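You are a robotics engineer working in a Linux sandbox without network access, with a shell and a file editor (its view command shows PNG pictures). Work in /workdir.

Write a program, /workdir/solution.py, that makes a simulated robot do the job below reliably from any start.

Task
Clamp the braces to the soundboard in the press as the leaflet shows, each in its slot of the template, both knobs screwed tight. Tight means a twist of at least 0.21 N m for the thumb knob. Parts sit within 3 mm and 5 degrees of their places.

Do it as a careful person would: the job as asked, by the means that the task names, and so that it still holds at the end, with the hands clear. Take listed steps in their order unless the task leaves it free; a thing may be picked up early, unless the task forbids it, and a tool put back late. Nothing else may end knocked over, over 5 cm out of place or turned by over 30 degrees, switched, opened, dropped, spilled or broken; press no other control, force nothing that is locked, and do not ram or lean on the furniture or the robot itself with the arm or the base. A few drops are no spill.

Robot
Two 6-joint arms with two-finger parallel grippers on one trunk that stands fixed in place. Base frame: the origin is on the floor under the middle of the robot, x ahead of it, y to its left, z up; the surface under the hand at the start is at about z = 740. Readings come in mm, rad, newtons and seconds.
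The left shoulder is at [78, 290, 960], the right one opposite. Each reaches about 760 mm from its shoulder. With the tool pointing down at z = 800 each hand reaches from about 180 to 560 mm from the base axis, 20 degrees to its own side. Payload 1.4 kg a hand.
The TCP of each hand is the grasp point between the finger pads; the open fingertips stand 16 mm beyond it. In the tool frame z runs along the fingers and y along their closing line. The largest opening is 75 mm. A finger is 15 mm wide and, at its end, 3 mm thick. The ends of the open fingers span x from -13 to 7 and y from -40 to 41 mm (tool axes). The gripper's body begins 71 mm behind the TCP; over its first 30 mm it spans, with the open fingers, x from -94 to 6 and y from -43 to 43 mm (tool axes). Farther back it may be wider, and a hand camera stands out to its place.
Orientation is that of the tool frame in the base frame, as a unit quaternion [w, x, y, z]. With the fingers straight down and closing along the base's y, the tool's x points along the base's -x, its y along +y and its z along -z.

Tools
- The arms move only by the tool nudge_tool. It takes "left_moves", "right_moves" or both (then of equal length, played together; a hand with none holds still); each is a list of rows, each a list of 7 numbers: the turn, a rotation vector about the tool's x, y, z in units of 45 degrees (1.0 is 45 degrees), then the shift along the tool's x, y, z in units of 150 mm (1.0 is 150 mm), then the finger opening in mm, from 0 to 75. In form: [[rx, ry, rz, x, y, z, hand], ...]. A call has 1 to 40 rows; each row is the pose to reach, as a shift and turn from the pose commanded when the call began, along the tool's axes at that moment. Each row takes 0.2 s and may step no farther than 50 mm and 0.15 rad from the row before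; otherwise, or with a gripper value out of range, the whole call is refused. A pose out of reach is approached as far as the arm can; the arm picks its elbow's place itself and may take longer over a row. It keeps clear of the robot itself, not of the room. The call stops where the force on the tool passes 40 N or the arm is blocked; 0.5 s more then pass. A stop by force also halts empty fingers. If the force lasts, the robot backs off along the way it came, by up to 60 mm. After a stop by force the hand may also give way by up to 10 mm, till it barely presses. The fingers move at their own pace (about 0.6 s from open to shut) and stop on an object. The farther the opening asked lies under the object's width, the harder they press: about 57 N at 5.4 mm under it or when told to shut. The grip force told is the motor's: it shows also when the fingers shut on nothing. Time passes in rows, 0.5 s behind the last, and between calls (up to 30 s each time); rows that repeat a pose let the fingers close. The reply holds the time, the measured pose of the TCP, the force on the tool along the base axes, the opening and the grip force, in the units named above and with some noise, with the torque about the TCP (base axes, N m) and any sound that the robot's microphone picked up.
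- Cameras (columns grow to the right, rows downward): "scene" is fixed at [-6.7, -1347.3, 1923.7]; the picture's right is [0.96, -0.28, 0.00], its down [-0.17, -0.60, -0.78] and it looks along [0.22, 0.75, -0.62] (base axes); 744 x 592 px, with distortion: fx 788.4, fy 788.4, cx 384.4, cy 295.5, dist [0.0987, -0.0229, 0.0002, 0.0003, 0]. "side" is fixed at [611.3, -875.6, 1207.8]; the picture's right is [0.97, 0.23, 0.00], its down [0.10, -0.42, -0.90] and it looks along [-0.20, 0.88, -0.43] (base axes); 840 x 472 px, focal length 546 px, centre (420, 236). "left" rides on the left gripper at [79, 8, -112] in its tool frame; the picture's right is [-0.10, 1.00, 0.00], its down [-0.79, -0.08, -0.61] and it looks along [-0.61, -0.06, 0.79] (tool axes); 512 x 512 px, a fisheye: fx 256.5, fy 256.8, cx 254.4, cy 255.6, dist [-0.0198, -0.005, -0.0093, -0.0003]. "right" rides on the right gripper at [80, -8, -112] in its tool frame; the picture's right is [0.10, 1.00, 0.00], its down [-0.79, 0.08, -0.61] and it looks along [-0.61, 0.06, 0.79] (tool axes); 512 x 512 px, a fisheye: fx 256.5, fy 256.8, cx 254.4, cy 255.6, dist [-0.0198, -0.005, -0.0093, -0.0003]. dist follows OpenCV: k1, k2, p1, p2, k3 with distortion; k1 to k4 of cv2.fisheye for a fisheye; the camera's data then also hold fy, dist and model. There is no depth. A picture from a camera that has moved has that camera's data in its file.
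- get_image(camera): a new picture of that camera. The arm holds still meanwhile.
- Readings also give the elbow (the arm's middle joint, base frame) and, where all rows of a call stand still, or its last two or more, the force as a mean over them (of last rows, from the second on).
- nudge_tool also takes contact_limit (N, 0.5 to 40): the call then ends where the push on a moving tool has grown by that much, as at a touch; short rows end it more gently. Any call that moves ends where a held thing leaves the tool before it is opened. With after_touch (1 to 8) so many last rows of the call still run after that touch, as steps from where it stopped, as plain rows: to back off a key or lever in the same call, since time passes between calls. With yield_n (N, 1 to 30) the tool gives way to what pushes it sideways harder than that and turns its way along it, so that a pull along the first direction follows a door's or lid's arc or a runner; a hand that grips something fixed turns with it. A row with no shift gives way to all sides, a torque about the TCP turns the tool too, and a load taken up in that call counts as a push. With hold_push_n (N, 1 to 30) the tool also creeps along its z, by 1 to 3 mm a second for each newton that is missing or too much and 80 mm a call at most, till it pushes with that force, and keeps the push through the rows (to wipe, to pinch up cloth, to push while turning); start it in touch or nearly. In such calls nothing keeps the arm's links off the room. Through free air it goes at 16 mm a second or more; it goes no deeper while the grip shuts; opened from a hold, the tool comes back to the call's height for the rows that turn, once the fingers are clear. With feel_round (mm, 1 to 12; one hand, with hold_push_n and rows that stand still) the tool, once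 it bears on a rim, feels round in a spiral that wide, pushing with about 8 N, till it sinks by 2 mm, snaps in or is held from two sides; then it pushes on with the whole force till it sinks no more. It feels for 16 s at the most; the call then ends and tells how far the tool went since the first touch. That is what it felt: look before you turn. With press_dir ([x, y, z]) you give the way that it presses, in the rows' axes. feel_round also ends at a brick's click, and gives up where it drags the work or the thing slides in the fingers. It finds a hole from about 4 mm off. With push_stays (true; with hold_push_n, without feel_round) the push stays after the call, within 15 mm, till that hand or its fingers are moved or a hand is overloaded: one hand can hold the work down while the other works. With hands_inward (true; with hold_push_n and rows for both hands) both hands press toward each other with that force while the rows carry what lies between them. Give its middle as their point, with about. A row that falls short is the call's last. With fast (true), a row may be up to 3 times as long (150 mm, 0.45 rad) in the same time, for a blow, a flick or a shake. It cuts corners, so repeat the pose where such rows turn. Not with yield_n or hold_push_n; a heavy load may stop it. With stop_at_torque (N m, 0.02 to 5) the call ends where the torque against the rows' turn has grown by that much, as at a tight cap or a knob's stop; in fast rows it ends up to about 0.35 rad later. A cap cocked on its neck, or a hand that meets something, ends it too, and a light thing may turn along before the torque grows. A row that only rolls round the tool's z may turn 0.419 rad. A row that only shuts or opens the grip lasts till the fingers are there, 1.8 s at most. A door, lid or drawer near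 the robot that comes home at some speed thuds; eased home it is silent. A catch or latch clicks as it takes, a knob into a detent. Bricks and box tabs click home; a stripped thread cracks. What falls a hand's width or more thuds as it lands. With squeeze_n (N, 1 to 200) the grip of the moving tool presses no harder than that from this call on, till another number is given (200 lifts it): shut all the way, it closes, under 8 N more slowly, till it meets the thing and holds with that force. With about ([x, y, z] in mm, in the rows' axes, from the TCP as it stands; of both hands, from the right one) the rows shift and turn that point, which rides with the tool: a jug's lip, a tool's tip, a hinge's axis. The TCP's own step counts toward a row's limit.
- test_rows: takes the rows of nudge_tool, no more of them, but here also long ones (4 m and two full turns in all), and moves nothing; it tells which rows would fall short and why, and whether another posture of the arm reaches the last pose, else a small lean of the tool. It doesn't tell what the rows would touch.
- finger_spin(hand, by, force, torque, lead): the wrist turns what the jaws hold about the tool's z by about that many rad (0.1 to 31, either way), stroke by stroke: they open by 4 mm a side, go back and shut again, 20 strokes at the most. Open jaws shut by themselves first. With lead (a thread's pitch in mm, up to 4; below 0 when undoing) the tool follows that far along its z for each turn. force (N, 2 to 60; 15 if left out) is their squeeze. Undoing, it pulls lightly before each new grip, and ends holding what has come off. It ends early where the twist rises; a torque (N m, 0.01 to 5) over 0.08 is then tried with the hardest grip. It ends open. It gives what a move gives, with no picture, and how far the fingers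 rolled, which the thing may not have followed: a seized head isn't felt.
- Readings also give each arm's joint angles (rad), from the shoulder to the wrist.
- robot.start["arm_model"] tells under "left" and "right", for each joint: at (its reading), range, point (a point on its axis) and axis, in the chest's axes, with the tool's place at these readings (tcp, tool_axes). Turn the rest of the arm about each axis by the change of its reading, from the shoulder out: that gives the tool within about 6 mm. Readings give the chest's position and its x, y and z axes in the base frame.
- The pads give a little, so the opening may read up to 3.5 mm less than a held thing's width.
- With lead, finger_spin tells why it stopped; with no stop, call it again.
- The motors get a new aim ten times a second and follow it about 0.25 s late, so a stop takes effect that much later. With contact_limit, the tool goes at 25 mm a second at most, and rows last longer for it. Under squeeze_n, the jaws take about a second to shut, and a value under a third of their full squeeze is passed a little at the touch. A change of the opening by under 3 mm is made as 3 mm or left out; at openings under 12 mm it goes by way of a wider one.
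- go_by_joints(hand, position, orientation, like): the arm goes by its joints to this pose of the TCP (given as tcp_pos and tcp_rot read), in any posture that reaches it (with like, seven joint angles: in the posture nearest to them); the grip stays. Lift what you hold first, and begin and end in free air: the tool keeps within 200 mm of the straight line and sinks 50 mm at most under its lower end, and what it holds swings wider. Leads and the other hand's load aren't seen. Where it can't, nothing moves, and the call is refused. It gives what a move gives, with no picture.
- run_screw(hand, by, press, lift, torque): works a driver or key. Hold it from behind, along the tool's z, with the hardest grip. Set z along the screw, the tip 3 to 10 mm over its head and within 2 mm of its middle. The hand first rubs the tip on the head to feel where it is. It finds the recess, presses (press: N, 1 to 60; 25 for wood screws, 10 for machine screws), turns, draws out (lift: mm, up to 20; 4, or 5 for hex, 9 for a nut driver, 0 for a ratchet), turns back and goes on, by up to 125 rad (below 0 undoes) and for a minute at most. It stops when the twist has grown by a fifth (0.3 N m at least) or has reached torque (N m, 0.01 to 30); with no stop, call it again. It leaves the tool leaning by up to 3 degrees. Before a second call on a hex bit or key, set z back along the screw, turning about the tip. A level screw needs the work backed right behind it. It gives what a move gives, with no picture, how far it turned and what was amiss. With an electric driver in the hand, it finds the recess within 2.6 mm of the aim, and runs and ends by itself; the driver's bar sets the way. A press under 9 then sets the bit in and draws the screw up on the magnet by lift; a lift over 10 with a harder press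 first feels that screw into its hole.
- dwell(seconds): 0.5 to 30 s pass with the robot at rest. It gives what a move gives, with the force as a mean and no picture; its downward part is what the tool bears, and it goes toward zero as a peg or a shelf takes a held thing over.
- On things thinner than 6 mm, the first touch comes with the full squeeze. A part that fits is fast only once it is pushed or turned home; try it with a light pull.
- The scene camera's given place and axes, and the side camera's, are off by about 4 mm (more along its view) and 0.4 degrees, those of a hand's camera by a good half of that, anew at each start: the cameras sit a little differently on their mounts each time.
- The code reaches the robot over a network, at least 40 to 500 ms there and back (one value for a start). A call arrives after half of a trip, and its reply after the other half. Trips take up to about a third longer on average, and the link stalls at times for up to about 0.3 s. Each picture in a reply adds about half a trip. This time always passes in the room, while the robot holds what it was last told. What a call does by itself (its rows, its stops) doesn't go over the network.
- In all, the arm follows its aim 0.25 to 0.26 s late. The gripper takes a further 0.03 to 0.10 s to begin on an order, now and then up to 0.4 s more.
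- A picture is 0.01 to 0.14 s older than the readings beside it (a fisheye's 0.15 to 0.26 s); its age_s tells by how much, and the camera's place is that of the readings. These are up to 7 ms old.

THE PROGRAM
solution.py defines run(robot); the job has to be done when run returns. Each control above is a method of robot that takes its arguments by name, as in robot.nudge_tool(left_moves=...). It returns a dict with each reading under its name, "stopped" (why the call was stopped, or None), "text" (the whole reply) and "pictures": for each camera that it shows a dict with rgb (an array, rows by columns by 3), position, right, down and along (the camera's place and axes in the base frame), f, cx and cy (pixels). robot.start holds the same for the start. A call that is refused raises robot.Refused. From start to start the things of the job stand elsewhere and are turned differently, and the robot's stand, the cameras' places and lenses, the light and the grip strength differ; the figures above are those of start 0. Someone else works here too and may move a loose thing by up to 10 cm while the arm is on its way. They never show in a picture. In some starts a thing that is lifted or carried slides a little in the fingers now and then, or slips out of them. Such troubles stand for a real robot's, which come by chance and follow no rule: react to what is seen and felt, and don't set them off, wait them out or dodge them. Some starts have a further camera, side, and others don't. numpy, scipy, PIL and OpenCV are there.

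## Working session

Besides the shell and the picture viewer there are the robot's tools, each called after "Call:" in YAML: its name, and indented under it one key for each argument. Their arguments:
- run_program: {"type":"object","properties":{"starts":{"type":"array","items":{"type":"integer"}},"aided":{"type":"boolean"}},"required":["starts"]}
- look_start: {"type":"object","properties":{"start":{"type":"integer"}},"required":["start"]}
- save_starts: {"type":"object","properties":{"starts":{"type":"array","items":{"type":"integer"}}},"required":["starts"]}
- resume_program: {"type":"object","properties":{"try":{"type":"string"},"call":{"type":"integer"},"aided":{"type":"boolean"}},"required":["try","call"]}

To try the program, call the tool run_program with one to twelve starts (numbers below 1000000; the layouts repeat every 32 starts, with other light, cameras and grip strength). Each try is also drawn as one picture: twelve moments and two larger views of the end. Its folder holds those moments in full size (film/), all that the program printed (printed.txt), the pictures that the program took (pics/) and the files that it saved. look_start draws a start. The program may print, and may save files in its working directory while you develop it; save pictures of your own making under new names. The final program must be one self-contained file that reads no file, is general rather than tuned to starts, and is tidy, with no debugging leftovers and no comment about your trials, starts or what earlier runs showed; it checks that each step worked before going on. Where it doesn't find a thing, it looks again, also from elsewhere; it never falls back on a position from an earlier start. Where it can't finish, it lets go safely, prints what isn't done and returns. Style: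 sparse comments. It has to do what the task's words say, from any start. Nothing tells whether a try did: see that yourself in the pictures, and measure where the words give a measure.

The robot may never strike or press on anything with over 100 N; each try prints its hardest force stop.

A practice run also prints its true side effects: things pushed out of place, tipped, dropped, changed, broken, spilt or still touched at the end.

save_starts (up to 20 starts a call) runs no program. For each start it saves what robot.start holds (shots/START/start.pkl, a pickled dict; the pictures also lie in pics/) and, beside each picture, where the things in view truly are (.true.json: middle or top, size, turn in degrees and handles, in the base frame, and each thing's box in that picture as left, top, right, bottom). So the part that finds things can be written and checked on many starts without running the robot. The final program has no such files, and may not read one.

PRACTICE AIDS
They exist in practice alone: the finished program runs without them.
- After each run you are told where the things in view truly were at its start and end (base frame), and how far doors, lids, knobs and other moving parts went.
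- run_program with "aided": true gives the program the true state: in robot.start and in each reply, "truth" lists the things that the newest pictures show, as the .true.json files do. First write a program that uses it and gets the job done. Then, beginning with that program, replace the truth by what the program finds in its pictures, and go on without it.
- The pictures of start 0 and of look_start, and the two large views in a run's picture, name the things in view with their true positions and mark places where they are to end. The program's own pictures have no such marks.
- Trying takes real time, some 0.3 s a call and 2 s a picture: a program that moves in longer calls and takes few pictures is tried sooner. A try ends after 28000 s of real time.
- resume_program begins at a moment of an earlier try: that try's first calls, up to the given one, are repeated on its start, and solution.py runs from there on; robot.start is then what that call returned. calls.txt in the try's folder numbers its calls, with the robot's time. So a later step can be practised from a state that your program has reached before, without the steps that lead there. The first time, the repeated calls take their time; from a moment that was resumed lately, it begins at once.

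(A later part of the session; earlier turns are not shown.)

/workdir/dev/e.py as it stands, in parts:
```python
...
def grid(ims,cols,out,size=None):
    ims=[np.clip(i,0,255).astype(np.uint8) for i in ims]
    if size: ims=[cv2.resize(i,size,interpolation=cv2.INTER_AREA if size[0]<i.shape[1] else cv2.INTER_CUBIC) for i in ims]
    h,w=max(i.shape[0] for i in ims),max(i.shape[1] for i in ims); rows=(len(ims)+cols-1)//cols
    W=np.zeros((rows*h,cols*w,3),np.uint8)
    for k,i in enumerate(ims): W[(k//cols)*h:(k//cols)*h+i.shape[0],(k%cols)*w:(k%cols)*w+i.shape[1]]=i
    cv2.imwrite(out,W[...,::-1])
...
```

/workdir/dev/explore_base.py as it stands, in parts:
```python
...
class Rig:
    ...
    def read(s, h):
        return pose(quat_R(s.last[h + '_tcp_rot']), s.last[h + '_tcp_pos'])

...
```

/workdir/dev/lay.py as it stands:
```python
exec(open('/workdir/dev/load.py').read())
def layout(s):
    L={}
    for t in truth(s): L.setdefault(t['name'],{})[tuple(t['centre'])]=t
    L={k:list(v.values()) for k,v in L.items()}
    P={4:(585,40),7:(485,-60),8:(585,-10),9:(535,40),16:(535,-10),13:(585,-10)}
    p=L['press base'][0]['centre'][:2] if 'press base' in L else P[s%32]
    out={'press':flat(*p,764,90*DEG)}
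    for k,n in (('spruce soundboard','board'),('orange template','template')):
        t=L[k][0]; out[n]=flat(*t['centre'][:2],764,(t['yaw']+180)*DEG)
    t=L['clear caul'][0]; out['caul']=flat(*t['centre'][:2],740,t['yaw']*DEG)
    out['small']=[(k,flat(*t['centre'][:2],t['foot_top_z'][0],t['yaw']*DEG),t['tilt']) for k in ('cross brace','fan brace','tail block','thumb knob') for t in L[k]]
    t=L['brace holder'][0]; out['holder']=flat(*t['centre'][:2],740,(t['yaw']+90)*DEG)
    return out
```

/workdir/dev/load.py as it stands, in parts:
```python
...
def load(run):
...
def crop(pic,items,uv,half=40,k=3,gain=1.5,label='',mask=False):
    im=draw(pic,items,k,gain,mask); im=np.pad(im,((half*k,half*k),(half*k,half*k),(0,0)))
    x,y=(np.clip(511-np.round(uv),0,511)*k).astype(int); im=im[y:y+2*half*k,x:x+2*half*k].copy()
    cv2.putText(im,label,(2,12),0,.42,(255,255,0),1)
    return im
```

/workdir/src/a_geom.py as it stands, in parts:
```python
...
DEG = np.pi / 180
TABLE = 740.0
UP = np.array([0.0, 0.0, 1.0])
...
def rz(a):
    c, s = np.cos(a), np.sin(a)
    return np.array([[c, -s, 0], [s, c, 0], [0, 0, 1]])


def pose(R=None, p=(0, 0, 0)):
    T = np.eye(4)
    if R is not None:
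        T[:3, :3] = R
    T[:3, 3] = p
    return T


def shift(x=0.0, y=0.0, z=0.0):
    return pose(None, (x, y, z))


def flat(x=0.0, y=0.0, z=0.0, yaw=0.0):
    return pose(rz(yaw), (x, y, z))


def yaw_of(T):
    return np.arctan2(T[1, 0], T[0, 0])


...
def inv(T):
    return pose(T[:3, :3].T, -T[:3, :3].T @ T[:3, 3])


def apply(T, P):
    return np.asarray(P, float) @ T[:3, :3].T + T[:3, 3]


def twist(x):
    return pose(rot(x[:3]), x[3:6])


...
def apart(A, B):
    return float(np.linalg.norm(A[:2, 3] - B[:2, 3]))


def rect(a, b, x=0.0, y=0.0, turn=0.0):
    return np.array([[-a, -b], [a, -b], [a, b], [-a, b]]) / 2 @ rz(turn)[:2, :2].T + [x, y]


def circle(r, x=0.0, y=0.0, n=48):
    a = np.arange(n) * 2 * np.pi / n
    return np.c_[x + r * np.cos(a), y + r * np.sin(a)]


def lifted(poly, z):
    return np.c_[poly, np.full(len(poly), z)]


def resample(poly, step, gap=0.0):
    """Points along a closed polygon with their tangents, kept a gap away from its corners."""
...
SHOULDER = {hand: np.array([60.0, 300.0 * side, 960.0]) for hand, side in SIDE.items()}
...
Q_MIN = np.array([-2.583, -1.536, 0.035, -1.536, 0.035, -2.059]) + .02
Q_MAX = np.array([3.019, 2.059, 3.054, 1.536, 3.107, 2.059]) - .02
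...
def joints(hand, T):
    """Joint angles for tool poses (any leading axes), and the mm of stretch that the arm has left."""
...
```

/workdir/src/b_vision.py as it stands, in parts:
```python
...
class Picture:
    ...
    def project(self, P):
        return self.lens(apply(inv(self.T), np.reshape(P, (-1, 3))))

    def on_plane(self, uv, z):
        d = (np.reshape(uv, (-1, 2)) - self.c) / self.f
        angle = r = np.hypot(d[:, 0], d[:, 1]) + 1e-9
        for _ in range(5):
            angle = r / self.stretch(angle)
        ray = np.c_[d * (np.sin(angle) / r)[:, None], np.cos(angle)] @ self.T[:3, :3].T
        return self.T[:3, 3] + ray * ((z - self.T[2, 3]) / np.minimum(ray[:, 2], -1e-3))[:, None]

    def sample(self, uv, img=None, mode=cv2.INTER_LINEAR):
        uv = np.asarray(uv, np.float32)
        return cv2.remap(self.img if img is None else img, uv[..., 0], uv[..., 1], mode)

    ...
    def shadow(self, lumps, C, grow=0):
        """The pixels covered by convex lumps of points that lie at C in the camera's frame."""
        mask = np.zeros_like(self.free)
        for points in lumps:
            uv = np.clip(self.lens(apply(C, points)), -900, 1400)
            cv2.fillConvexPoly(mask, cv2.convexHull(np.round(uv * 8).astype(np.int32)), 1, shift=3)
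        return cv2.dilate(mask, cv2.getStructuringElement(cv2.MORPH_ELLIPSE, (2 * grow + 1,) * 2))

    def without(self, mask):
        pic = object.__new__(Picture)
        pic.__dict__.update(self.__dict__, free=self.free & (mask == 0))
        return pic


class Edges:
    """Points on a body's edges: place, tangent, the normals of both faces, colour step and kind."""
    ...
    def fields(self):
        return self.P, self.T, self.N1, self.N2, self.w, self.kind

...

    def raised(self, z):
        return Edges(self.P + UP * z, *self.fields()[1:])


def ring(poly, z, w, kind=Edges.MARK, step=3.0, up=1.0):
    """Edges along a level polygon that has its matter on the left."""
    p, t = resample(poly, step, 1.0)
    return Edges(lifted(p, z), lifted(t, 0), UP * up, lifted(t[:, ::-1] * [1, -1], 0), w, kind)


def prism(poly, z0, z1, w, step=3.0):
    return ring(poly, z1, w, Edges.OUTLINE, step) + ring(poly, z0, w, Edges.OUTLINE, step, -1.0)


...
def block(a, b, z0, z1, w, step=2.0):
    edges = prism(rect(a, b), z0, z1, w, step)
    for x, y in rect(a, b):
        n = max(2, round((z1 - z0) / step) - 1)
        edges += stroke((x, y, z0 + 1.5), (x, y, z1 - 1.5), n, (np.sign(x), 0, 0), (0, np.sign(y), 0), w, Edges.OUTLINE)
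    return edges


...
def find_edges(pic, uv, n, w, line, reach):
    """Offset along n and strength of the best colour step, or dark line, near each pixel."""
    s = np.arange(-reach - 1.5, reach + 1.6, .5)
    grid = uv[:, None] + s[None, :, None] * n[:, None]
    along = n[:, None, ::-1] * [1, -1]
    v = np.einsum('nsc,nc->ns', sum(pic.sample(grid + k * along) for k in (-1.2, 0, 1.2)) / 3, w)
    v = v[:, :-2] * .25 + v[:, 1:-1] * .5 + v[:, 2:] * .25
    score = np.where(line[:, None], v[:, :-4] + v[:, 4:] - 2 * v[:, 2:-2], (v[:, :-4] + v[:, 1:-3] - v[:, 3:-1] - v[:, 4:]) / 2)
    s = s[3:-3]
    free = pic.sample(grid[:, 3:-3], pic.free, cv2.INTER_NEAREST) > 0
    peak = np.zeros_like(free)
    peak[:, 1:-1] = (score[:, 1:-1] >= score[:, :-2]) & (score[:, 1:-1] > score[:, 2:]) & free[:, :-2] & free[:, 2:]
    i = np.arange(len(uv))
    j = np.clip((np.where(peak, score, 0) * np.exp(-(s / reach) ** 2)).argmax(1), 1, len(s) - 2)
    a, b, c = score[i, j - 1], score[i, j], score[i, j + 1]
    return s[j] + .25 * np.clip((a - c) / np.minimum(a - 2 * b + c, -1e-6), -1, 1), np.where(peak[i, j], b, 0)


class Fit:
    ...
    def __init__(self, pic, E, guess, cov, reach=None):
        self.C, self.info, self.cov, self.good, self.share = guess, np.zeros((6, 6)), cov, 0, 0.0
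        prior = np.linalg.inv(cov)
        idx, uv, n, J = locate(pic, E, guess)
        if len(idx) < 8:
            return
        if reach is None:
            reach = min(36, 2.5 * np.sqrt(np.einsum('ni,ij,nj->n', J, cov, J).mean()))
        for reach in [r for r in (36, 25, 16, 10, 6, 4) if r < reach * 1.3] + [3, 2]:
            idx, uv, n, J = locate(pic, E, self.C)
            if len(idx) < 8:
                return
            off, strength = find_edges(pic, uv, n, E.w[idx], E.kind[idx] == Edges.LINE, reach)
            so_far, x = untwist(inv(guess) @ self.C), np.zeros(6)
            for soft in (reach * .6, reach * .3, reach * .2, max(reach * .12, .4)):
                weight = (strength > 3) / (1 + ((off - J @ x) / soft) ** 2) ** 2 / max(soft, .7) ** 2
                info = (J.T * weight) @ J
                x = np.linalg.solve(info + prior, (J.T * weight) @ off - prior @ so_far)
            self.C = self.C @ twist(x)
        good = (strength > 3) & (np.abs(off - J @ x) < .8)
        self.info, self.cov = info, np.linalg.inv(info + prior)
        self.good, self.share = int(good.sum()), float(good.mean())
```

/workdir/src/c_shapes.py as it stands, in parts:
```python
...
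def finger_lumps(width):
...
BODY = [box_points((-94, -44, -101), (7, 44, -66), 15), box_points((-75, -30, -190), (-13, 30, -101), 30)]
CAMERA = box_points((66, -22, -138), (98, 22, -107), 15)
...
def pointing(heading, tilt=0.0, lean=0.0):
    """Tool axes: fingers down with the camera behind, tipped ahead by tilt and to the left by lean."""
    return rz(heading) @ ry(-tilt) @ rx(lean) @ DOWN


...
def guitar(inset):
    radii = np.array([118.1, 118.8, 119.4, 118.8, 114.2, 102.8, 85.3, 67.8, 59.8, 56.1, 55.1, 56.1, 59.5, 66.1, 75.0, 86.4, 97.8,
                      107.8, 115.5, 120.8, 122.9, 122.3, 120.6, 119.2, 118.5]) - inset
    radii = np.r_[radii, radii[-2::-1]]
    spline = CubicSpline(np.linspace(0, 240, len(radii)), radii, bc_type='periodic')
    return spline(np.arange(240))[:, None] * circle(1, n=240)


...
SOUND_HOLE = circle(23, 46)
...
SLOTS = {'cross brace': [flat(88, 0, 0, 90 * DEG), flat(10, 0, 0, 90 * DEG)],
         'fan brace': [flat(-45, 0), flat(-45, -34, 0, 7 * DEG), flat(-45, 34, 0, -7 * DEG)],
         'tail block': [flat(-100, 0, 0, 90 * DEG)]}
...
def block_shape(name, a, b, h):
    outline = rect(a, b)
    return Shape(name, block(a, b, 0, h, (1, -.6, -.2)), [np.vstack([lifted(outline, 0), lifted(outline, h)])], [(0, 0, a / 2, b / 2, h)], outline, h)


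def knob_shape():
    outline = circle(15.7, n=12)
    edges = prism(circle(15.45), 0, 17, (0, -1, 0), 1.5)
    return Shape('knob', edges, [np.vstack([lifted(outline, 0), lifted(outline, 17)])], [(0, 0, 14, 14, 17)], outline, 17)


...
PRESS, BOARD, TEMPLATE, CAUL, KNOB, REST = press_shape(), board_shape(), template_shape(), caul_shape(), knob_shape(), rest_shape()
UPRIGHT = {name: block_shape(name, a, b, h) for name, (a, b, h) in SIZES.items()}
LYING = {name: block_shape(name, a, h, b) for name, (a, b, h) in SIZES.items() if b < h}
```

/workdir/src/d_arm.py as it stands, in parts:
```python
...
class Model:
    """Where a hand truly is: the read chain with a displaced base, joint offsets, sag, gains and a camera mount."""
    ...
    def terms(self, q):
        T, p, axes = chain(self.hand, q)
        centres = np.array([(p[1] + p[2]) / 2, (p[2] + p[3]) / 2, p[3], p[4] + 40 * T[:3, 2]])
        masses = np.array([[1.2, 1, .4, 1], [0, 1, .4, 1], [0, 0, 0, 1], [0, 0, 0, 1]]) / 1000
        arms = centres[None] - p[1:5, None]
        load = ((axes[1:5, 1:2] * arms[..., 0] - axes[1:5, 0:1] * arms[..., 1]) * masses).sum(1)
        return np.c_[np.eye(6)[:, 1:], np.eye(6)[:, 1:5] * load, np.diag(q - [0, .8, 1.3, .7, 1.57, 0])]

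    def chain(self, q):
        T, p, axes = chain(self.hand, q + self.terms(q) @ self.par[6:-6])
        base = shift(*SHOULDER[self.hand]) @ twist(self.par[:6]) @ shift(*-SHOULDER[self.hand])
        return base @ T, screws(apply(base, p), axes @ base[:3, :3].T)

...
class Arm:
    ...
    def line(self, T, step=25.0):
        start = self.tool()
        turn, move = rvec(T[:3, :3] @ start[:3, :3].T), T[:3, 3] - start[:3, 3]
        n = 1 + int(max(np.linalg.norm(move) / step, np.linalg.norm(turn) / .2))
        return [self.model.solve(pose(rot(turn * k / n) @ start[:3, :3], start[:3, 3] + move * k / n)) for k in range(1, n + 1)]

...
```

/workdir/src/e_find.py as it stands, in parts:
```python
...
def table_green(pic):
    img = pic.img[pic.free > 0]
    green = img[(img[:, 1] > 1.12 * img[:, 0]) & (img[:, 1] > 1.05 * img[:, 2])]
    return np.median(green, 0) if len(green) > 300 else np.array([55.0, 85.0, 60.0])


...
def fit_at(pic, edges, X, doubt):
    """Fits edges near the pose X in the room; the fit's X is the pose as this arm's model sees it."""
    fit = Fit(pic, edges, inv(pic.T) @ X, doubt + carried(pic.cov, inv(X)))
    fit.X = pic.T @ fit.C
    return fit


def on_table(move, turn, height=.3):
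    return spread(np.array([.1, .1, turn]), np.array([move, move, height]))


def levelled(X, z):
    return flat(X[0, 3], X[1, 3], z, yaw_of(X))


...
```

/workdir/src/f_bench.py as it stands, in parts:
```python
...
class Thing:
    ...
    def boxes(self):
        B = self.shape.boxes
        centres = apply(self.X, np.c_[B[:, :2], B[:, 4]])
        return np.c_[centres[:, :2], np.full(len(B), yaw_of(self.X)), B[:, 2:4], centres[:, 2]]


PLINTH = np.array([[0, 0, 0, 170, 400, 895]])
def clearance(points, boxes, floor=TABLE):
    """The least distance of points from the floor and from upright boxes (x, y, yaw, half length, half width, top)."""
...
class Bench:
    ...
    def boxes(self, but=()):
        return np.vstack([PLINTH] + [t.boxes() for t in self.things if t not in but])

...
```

View /workdir/v1.png

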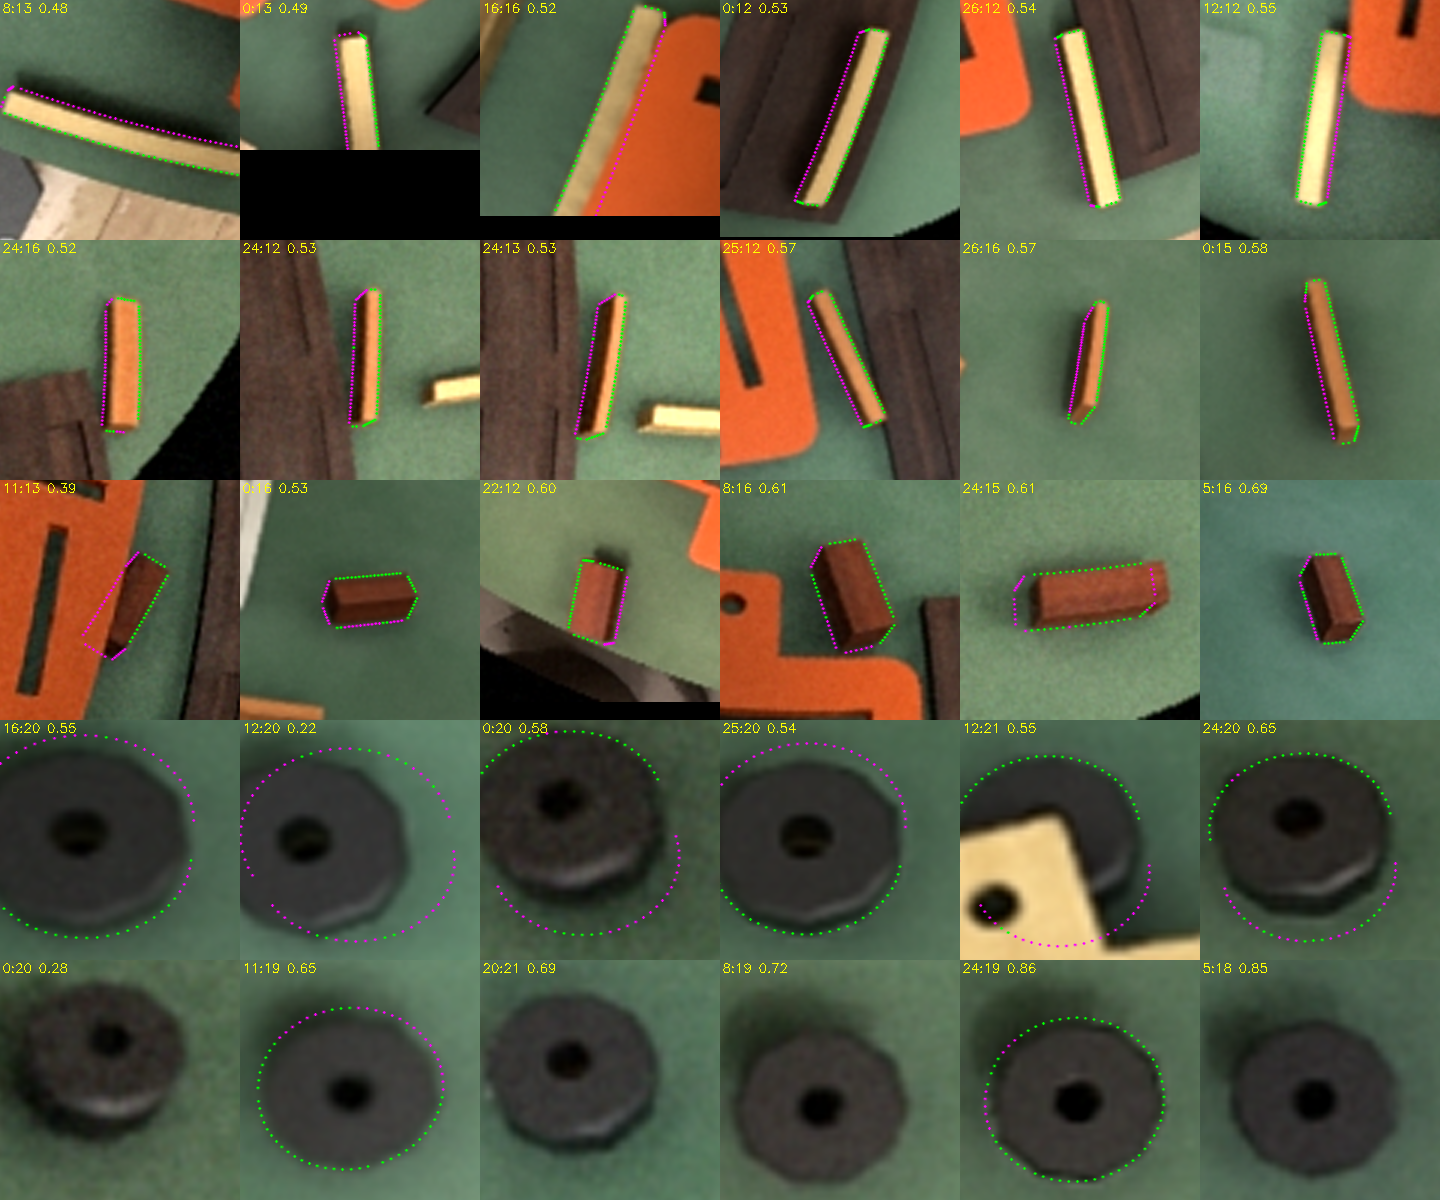

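```bash
cd /workdir && python3 - <<'EOF'
s=open('src/b_vision.py').read()
s=s.replace("""    edges = prism(rect(a, b), z0, z1, w, step)
    for x, y""","""    edges = ring(rect(a, b), z1, w, Edges.MARK, step) + ring(rect(a, b), z0, w, Edges.OUTLINE, step, -1.0)
    for x, y""")
s=s.replace("""    def raised(self, z):
        return Edges(self.P + UP * z, *self.fields()[1:])
""","""    def raised(self, z):
        return Edges(self.P + UP * z, *self.fields()[1:])

    def coloured(self, w):
        return Edges(*self.fields()[:4], w, self.kind)
""")
s=s.replace('''    """Offset along n and strength of the best colour step, or dark line, near each pixel."""''','''    """Offset along n and strength of the best colour step, or dark line, near each pixel; where w is zero any step counts."""''')
s=s.replace("""    v = np.einsum('nsc,nc->ns', sum(pic.sample(grid + k * along) for k in (-1.2, 0, 1.2)) / 3, w)
    v = v[:, :-2] * .25 + v[:, 1:-1] * .5 + v[:, 2:] * .25
    score = np.where(line[:, None], v[:, :-4] + v[:, 4:] - 2 * v[:, 2:-2], (v[:, :-4] + v[:, 1:-3] - v[:, 3:-1] - v[:, 4:]) / 2)
""","""    v = sum(pic.sample(grid + k * along) for k in (-1.2, 0, 1.2)) / 3
    v = v[:, :-2] * .25 + v[:, 1:-1] * .5 + v[:, 2:] * .25
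    step = np.where(line[:, None, None], v[:, :-4] + v[:, 4:] - 2 * v[:, 2:-2], (v[:, :-4] + v[:, 1:-3] - v[:, 3:-1] - v[:, 4:]) / 2)
    score = np.where(w.any(1)[:, None], np.einsum('nsc,nc->ns', step, w), .6 * np.linalg.norm(step, axis=2))
""")
s=s.replace("""        self.good, self.share = int(good.sum()), float(good.mean())""","""        self.good, self.share = int(good.sum()), float(good.mean())
        self.seen, self.hits, self.strength = idx, good, strength""")
open('src/b_vision.py','w').write(s)

s=open('src/c_shapes.py').read()
s=s.replace("block(a, b, 0, h, (1, -.6, -.2))","block(a, b, 0, h, (1, -.55, -.1), 1.5)")
s=s.replace("""    edges = prism(circle(15.45), 0, 17, (0, -1, 0), 1.5)
""","""    edges = prism(circle(15.2), 8, 17, (.4, -1, .3), 1.5) + ring(circle(4.3)[::-1], 17, (.3, .3, .3), step=1.0)
""")
open('src/c_shapes.py','w').write(s)

s=open('src/e_find.py').read()
s+='''

def tint(colour):
    return (colour[..., 1] - (colour[..., 0] + colour[..., 2]) / 2) / (colour[..., 1] + 8)


def patches(pic, masks, z):
    """Level poses, lengths and widths of the small patches in these masks, taken to lie at height z."""
    found = []
    for mask in masks:
        count, labels, stats, _ = cv2.connectedComponentsWithStats(mask.astype(np.uint8) & pic.free, connectivity=4)
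        for k in np.flatnonzero((stats[:, 4] > 40) & (stats[:, 4] < 15000)):
            P = pic.on_plane(np.argwhere(labels == k)[:, ::-1], z)
            (x, y), (a, b), angle = cv2.minAreaRect(P[:, :2].astype(np.float32))
            X = flat(x, y, z, (angle + 90 * (b > a)) * DEG)
            near = np.linalg.norm(pic.T[:3, 3] - X[:3, 3]) < 480 and x > 170
            if near and 20 < max(a, b) < 115 and min(a, b) < 55 and all(apart(X, f[0]) > 2.5 for f in found):
                found.append((X, max(a, b), min(a, b)))
    return found


def colours(pic, X, points):
    uv = pic.project(apply(X, points))[None]
    return pic.sample(uv)[pic.sample(uv, pic.free, cv2.INTER_NEAREST) > 0]


def on_mat(pic, X, shape):
    a, b = np.ptp(shape.outline, axis=0)
    around = colours(pic, X, lifted(resample(rect(a + 14, b + 14), 3)[0], 2))
    return len(around) and np.mean(tint(around) > .45 * tint(table_green(pic))) > .3


def judged(pic, shape, fit):
    """Gives a fit its merit: how well the edges bear it out, the worst side of its top counting most."""
    fit.shape, fit.merit = shape, 0.0
    if fit.good >= 20:
        E = shape.edges[fit.seen]
        firm = fit.hits * np.minimum(fit.strength / (.25 * table_green(pic)[1]), 1)
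        top = E.P[:, 2] > shape.top - .1
        sides = [firm[(top | (E.kind == Edges.OUTLINE)) & ((E.N2 + E.N1) @ way > .6)] for way in ([1, 0, 0], [-1, 0, 0], [0, 1, 0], [0, -1, 0])]
        fit.merit = .5 * firm.mean() + .5 * min(np.sort(s)[len(s) // 2:].mean() if len(s) > 1 else .3 for s in sides)
    return fit


def best_apart(fits, least):
    kept = []
    for fit in sorted(fits, key=lambda f: -f.merit):
        if fit.merit > least and all(apart(fit.X, k.X) > 18 for k in kept):
            kept.append(fit)
    return kept


def fit_wood(pic, shape, X):
    """Fits a brace whose top is seen about X, on the mat or in the holder."""
    def placed(z):
        return flat(*pic.on_plane(pic.project(X[:3, 3]), z + shape.top)[0, :2], z, yaw_of(X))

    z, doubt = (TABLE, .4) if on_mat(pic, placed(TABLE), shape) else (TABLE + 4, 1.5)
    return judged(pic, shape, fit_at(pic, shape.edges, placed(z), on_table(2.5, 2.5, doubt)))


def find_wood(pic):
    img = cv2.GaussianBlur(pic.img, (0, 0), .7) / table_green(pic)
    warmth, fits = img[..., 0] - img[..., 1], []
    for X, length, width in patches(pic, [warmth > t for t in (1.0, .75, .55, .4, .25)], TABLE + 14):
        shapes = [s for s in [*UPRIGHT.values(), *LYING.values()] if -12 < length - np.ptp(s.outline[:, 0]) < 24]
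        fits += [fit_wood(pic, shape, X) for shape in shapes if width < 45]
    return best_apart(fits, .55)


def find_knobs(pic):
    img, green = cv2.GaussianBlur(pic.img, (0, 0), 1.2), table_green(pic)
    masks = [(tint(img) < t * tint(green)) & (img[..., 0] < 1.3 * green[1]) for t in (.35, .55)]
    guessed = [levelled(X, TABLE) for X, length, width in patches(pic, masks, TABLE + 14) if length < 60 and width > 18]
    return best_apart([judged(pic, KNOB, fit_at(pic, KNOB.edges, X, on_table(2.5, 1, .4))) for X in guessed], .45)
'''
open('src/e_find.py','w').write(s)
EOF
cat > t1.py <<'EOF'
exec(open('dev/lay.py').read())
crops=[]; t0=time.time()
for s in (0,5,8,11,12,16,20,22,24,25,26,29):
    R,get=load(f'007_start{s}'); L=layout(s); A=R['press']@inv(L['press'])
    hits=[[] for _ in L['small']]
    for i in range(12,22):
        pic=get(i)
        for sh,X in ((PRESS,R['press']),(BOARD,R['soundboard']),(TEMPLATE,R['template']),(CAUL,A@L['caul']),(REST,shift(z=-24)@R['template']),(REST,shift(z=-24)@R['soundboard'])):
            pic=pic.without(pic.shadow(sh.lumps,inv(pic.T)@X,3))
        for f in (find_wood(pic) if i<17 else find_knobs(pic)):
            d=[apart(f.X,A@X) for k,X,t in L['small']]; j=int(np.argmin(d)); k,X,t=L['small'][j]
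            sh=KNOB if 'knob' in k else (LYING if t>45 else UPRIGHT)[k]
            if d[j]<9 and sh is f.shape and abs(f.X[2,3]-X[2,3])<3: hits[j].append(f.merit)
            else: crops.append(crop(pic,[(f.shape.edges,f.C)],pic.project(f.X[:3,3]+[0,0,8])[0],label=f'{s}:{i} {f.shape.name[:4]}{f.shape.top} {f.merit:.2f} d{d[j]:.0f} z{f.X[2,3]:.0f}'))
    print(s,' | '.join(k[:2]+' '+','.join(f'{m*10:.0f}' for m in h) for (k,X,t),h in zip(L['small'],hits)))
print(len(crops),time.time()-t0)
if crops: grid(crops[:30],6,'v1.png')
EOF
python3 t1.py
```

```text
0 cr 7 | cr 7,9 | fa 8,8 | fa 6,7,9,9 | fa 6,9,8,10,10 | ta  | th 5 | th 5,5
5 cr 9,7,10 | cr 9,6,9,10 | fa 9,9,10 | fa 8,9 | fa 10 | ta 7,6 | th 5,6 | th 6,5
8 cr 9,6 | cr 8,8 | fa 9,9,9 | fa 10 | fa 9,8 | ta 6 | th 5 | th 5,5,5
11 cr 10,10 | cr 7,9,10 | fa 8,8,8 | fa  | fa 6,7,9,8,8 | ta 7,6 | th  | th 
12 cr 9,9 | cr 7 | fa 8,7,9 | fa 6 | fa 9,7,8,8 | ta 6,7 | th 5,6,5 | th 
16 cr 9,9 | cr 6 | fa 9,9,8 | fa 9,8 | fa 6,9 | ta 6 | th 5 | th 5
20 cr 8,9 | cr 9,7 | fa 9,6,9,9 | fa 8,10 | fa 10,7 | ta 6 | th 5,5,5,5 | th 6,6,5
22 cr 8,8,10 | cr 10 | fa 9,6,6 | fa 10,6,6 | fa 9,10 | ta 8,6 | th 6,5,5 | th 6,6
24 cr 9 | cr 8,10 | fa 8 | fa 10 | fa 7,8,8,8 | ta  | th 6,6 | th 5,5,6,6
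25 cr  | cr 9,7 | fa 6,6,9 | fa 8,8,6,9,9 | fa 9 | ta  | th 6,6 | th 6,5,6
26 cr 7,8,9 | cr 6,6,9 | fa 7,7,7 | fa 9,8,6 | fa 8,7,9 | ta 6,7 | th 5 | th 
29 cr 9 | cr 6,9,7 | fa 8,6,9 | fa 9,9 | fa 6,8 | ta 6 | th 5 | th 
10 23.462775468826294
```

View /workdir/v1.png

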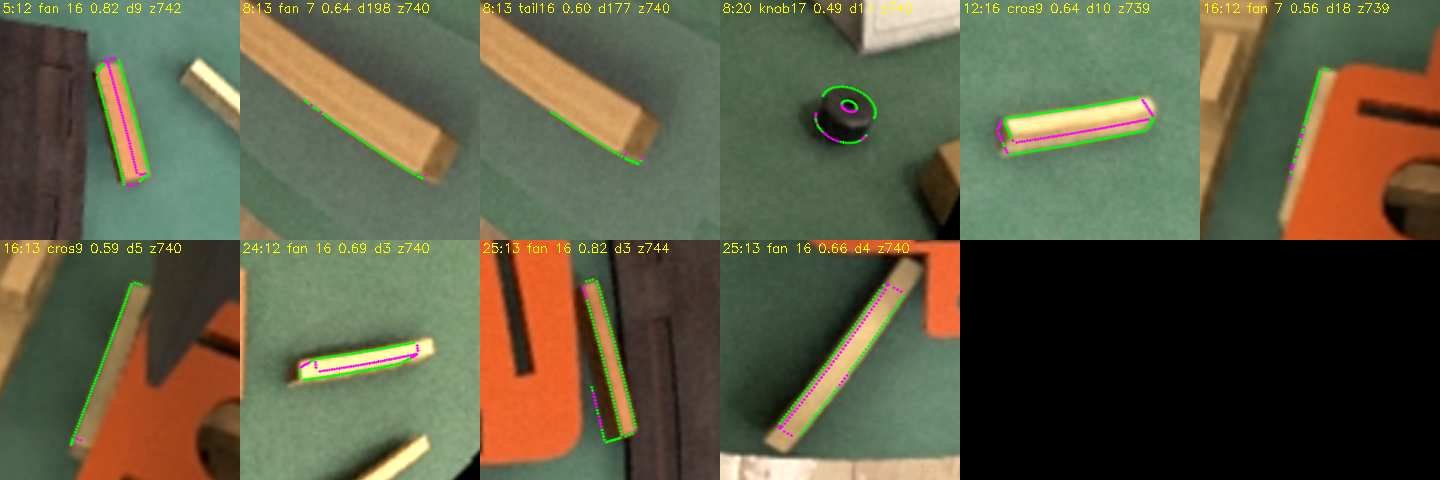

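```bash
cd /workdir && cat > src/g_plan.py <<'EOF'


# Grasps

class Grasp:
    """A tool pose G in a thing's frame, with the fingertips over a point and down to the height low."""

    def __init__(self, point, low, heading, tilt, span, slack, cost=0.0):
        R = pointing(heading, tilt * DEG)
        p = np.array([*point, 0.0]) - R @ [2, 0, 14]
        p[2] = low - min((R @ [x, 0, 16])[2] for x in (-3, 7))
        self.G, self.span, self.opening, self.tilt = pose(R, p), span, min(75.0, span + slack), tilt
        self.cost = cost + (tilt / (38 if tilt > 0 else 18)) ** 2


def pinches(point, closing, span, low, slack, cost=0.0, tilts=range(-20, 51, 5)):
    return [Grasp(point, low, closing + way * 90 * DEG, tilt, span, slack, cost) for way in (1, -1) for tilt in tilts]


def board_grasps():
    """From the sound hole to the outline, where the two edges are near enough to parallel."""
    centre, grasps = SOUND_HOLE.mean(0), []
    out = resample(guitar(.3), .5)[0] - centre
    for angle, cost in ((20, .3), (30, .2), (40, 0), (50, .3), (100, .1), (105, .1)):
        far = np.linalg.norm(out[np.abs(np.arctan2(out[:, 1], out[:, 0]) - angle * DEG).argmin()])
        for a in (angle * DEG, -angle * DEG):
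            grasps += pinches(centre + rz(a)[:2, 0] * (far + 22.7) / 2, a, far - 22.7, -3.5, 9, cost)
    return grasps


def template_grasps():
    grasps = pinches((76, 0), 0, 14, .8, 7, .9)
    for side in (1, -1):
        grasps += pinches((46, side * 41.5), 90 * DEG, 37, .8, 14)
        grasps += pinches((-50, side * 49.3), (90 - side * 3.5) * DEG, 21.4, .8, 5, .7)
        grasps += pinches((102.5, side * 25), 0, 19, .8, 7, 1.2)
    return grasps


def wood_grasps(shape):
    length, width = np.ptp(shape.outline, axis=0)
    low = 8.5 if shape.top > 10 else 1.5
    grasps = [g for x in np.linspace(-1, 1, 5) * (length / 2 - 14) for g in pinches((x, 0), 90 * DEG, width, low, 14, (x / 30) ** 2)]
    return grasps + (pinches((0, 0), 0, length, low, 14, 1.0 if length > 50 else .2) if length < 70 else [])


BOARD.grasps, TEMPLATE.grasps = board_grasps(), template_grasps()
CAUL.grasps = [g for x in (-45, -20, 0, 20, 45) for g in pinches((x, 0), 90 * DEG, 20, 13, 22, (x / 35) ** 2)]
KNOB.grasps = [g for a in range(0, 180, 15) for g in pinches((0, 0), a * DEG, 30, 6, 18)]
for wood in [*UPRIGHT.values(), *LYING.values()]:
    wood.grasps = wood_grasps(wood)


def strain(model, T):
    """How awkward tool poses (any leading axes) are for an arm; infinite where it cannot take them."""
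    q, spare = joints(model.hand, inv(model.base()) @ T)
    q = q - model.terms(np.array([0, .9, 1.0, .8, 1.57, 0])) @ model.par[6:-6]
    room = np.delete(np.minimum(q - Q_MIN, Q_MAX - q), 2, -1).min(-1) / DEG
    cost = (38 / (np.maximum(spare, 0) + 10)) ** 2 + (7 / (np.maximum(room, 0) + 2)) ** 2
    return np.where((spare > 3) & (room > 2) & (q[..., 2] < 2.8), cost, np.inf)


def hand_clear(T, opening, boxes):
    fingers, bulk = apply(T, np.vstack(finger_lumps(opening))), apply(T, np.vstack(BODY + [CAMERA]))
    return clearance(fingers, boxes) > .4 and clearance(bulk, boxes) > 6


class Move:
    """One hand takes a thing by a grasp and puts it down at a pose."""

    def __init__(self, cost, hand, grasp, to):
        self.cost, self.hand, self.grasp, self.to = cost, hand, grasp, to


def best_move(models, shape, X, targets, boxes, rise, care=1.0):
    """The easiest way to bring a thing from X to one of the targets, coming down on it by rise; None if there is none."""
    G = np.array([g.G for g in shape.grasps])
    own = np.array([g.cost for g in shape.grasps])
    costs = np.array([[care * (own + np.maximum(strain(model, Y @ G), strain(model, shift(z=rise) @ Y @ G))) for Y in targets]
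                      + .5 * np.maximum(strain(model, X @ G), strain(model, shift(z=25) @ X @ G)) for model in models])
    blocked = set()
    for flat_index in np.argsort(costs, axis=None)[:400]:
        m, t, g = np.unravel_index(flat_index, costs.shape)
        grasp = shape.grasps[g]
        if not np.isfinite(costs[m, t, g]):
            break
        if g in blocked or not hand_clear(X @ grasp.G, grasp.opening, boxes):
            blocked.add(g)
        elif hand_clear(targets[t] @ grasp.G, min(75, grasp.span + 6), boxes):
            return Move(costs[m, t, g], models[m].hand, grasp, targets[t])
    return None
EOF
python3 - <<'EOF'
s=open('/workdir/src/d_arm.py').read()
s=s.replace("""    def chain(self, q):
        T, p, axes = chain(self.hand, q + self.terms(q) @ self.par[6:-6])
        base = shift(*SHOULDER[self.hand]) @ twist(self.par[:6]) @ shift(*-SHOULDER[self.hand])
""","""    def base(self):
        return shift(*SHOULDER[self.hand]) @ twist(self.par[:6]) @ shift(*-SHOULDER[self.hand])

    def chain(self, q):
        T, p, axes = chain(self.hand, q + self.terms(q) @ self.par[6:-6])
        base = self.base()
""")
open('/workdir/src/d_arm.py','w').write(s)
EOF
cat > t1.py <<'EOF'
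exec(open('dev/lay.py').read())
M=[Model('left'),Model('right')]
def show(m): return '   -    ' if m is None else f'{m.hand[0]}{m.cost:4.1f}@{m.grasp.tilt:<2d}'+('e' if m.grasp.span>39 and m.grasp.span in (40,68) else ' ')
t0=time.time()
for s in range(32):
    L=layout(s); P=L['press']
    T=[Thing(PRESS,P),Thing(CAUL,L['caul']),Thing(REST,shift(z=-24)@L['board']),Thing(REST,shift(z=-24)@L['template'])]
    B=lambda T:np.vstack([PLINTH]+[t.boxes() for t in T])
    out=[show(best_move(M,BOARD,L['board'],[P@shift(z=4.2)],B(T),50)),show(best_move(M,BOARD,L['board']@shift(-30),[P@shift(z=4.2)],B(T),50))]
    T.append(Thing(BOARD,P))
    out.append(show(best_move(M,TEMPLATE,L['template'],[P@shift(z=2)],B(T),50)))
    T.append(Thing(TEMPLATE,P@shift(z=2)))
    slots={k:list(v) for k,v in SLOTS.items()}
    near=flat(400,-200,740)
    for k in SLOTS:
        for S in SLOTS[k]:
            tg=[P@shift(z=2)@S,P@shift(z=2)@S@flat(yaw=np.pi)]
            ms=[best_move(M,UPRIGHT[k],X,tg,B(T),20) for kk,X,t in L['small'] if kk==k]
            ms=[m for m in ms if m]
            out.append(show(min(ms,key=lambda m:m.cost) if ms else None))
    out.append(show(best_move(M,CAUL,L['caul'],[P@shift(z=18),P@flat(z=18,yaw=np.pi)],B([t for t in T if t.shape is not CAUL]),35)))
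    print(f'{s:2d} {P[0,3]:.0f}',*out)
print(time.time()-t0)
EOF
python3 t1.py
```

```text
 0 485 l 1.1@5   l 0.2@5   r 1.5@25  l 2.6@50  l 2.6@50  r 1.3@35  r 2.3@35e r 0.8@25  r 2.1@45e l 0.6@15 
 1 585    -     l 1.7@35  r 2.1@35  r 2.9@50  r 1.9@45  r 2.3@35e r 2.7@40e r 1.6@35  r 1.1@30  r 9.3@50 
 2 485 l 2.0@-5  l 0.3@5   r 1.2@15  l 0.4@15  l 0.5@20  r 0.9@25  r 1.9@30e r 0.6@20  r 0.7@10  l 0.9@25 
 3 535    -     l 2.3@45  r 0.8@20  r 1.0@30  r 0.7@25  r 1.0@20  r 1.9@25e r 0.5@15  r 0.5@15  r 1.2@-10 
 4 585    -     l 1.7@35  r 2.5@40  r10.8@50  r 2.4@50  r 2.7@40e r 3.1@45e r 1.9@40  r 7.4@50e l 7.6@50 
 5 535    -     l 1.5@35  r 1.6@25  r 3.2@50  r 1.6@40  r 1.9@40  r 2.5@40e r 1.0@30  r 2.0@45  l 1.9@40 
 6 535    -     l 0.6@15  r 1.6@25  r 3.3@50  r 1.7@40  r 1.9@40  r 2.4@40e r 1.0@30  r 1.9@40e l 1.8@40 
 7 485    -     l 0.7@15  r 0.6@15  r 1.0@30  r 0.5@20  r 0.4@10  r 0.7@-5  r 0.3@10  r 1.5@40  r 0.7@20 
 8 585    -     l 1.8@35  r 2.1@35  l 1.5@40  r 1.8@45  r 2.3@35e r 2.6@40e r 1.6@35  r 1.3@35  r 9.3@50 
 9 535    -     l 0.7@20  r 1.6@25  l 1.3@25  l 1.5@35  r 2.1@45  r 2.6@40e r 1.4@35  r 0.8@25  l 1.8@40 
10 485 l 1.1@5   l 0.2@5   r 1.5@25  l 0.8@25  l 0.8@25  r 1.3@35  r 2.3@35e r 0.8@25  r 1.4@30e l 0.6@15 
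11 635    -     l 2.6@50  r 5.8@50  l 1.8@40  l 2.1@45  r 3.5@50e r 5.2@50e r 3.2@45e r 1.9@45     -    
12 485    -     l 0.7@15  r 0.6@20     -     r 2.0@10  r 0.5@10  r 0.7@-5  r 0.3@5   r 0.6@20  r 0.7@20 
13 585    -     l 1.7@35  r 2.1@35  r 2.9@50  r 1.8@45  r 2.4@35e r 2.7@40e r 1.6@35  r 1.0@30  l11.8@50 
14 535    -     l 0.6@15  r 1.6@25  l 0.9@30  l 1.0@30  r 1.9@40  r 2.4@40e r 1.0@30  r 1.4@35  l 1.8@40 
15 485 l 5.3@-15  l 0.4@10  r 0.8@25  r 1.5@35  r 0.8@25  r 0.7@20  r 1.4@30  r 0.4@15  r 1.5@25e r 1.1@30 
16 535    -     l 1.2@25  r 1.4@20  r 2.0@45  r 1.2@35  r 1.5@35  r 2.1@30e r 0.8@25  r 2.3@50  r 2.1@45 
17 585    -     l 1.8@35  r 2.1@35  r 2.9@50  r 1.8@45  r 2.3@35e r 2.7@40e r 1.6@35  r 1.0@30  r 9.3@50 
18 585    -     l 3.0@50  r 2.5@40  r10.7@50  r 2.3@50  r 2.7@40e r 3.1@45e r 1.9@40  r 1.3@35  l 7.6@50 
19 535    -     l 1.4@30  r 1.1@30  r 1.4@35  r 0.9@25  r 1.3@30  r 2.0@30e r 0.9@25  r 1.3@25e r 1.7@35 
20 485 l 7.0@-10  l 0.4@10  r 0.9@25  r 1.8@40  r 0.8@25  r 0.7@20  r 1.4@30  r 0.5@15  r 1.2@30e r 1.1@30 
21 485 l 5.3@-15  l 0.4@10  r 0.8@25  r 1.5@35  r 0.8@25  r 0.7@20  r 1.3@-10  r 0.4@15  r 0.4@15  r 1.1@30 
22 535    -     l 0.7@20  r 1.6@25  r 6.4@45  r 1.6@40  r 1.9@40  r 2.4@40e r 1.0@30  r 1.7@35e l 1.8@40 
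23 485 l 2.0@-5  l 0.3@5   r 1.2@15  r 2.3@50  r 1.2@30  r 0.9@25  r 1.9@30e r 0.6@20  r 0.5@20  l 0.9@25 
24 535    -     l 1.5@30  r 1.1@30  r 1.4@35  r 0.9@25  r 1.2@25  r 1.9@30e r 0.6@15  r 1.3@25e r 1.7@35 
25 535    -     l 2.1@40  r 0.8@20  r 2.2@25  r 1.0@25  r 0.7@-5  r 1.7@25e r 0.4@10  r 0.6@20  r 1.2@-10 
26 485 r 2.0@40  l 1.4@25  r 0.4@10  r 0.7@20  r 0.4@15  r 0.4@10  r 0.6@0   r 0.2@5   r 0.3@10  r 0.5@15 
27 485 l 2.1@-5  l 0.3@10  r 1.2@15  r 2.3@50  r 1.2@30  r 1.0@25  l 1.7@40  r 0.6@20  r 1.4@40  l 0.9@25 
28 485    -     l 0.7@15  r 0.6@20  r 1.0@30  r 0.5@20  r 0.5@10  r 0.8@0   r 0.3@10  r 0.4@15  r 0.7@20 
29 535    -     l 0.5@15  r 2.0@35     -     r 3.3@50  l 1.9@30e l 2.3@35e l 1.2@-5  r 1.1@30  l 1.5@-10 
30 535    -     l 0.9@20  r 1.4@20  r 2.1@45  r 1.4@35  r 1.5@35  r 2.1@30e r 0.8@20  r 1.2@-5e r 2.1@45 
31 535    -     l 0.5@15  r 2.0@35     -        -     l 1.6@35  l 2.1@45  l 1.1@25  r 2.2@40e l 1.5@-10 
3.5861291885375977
```

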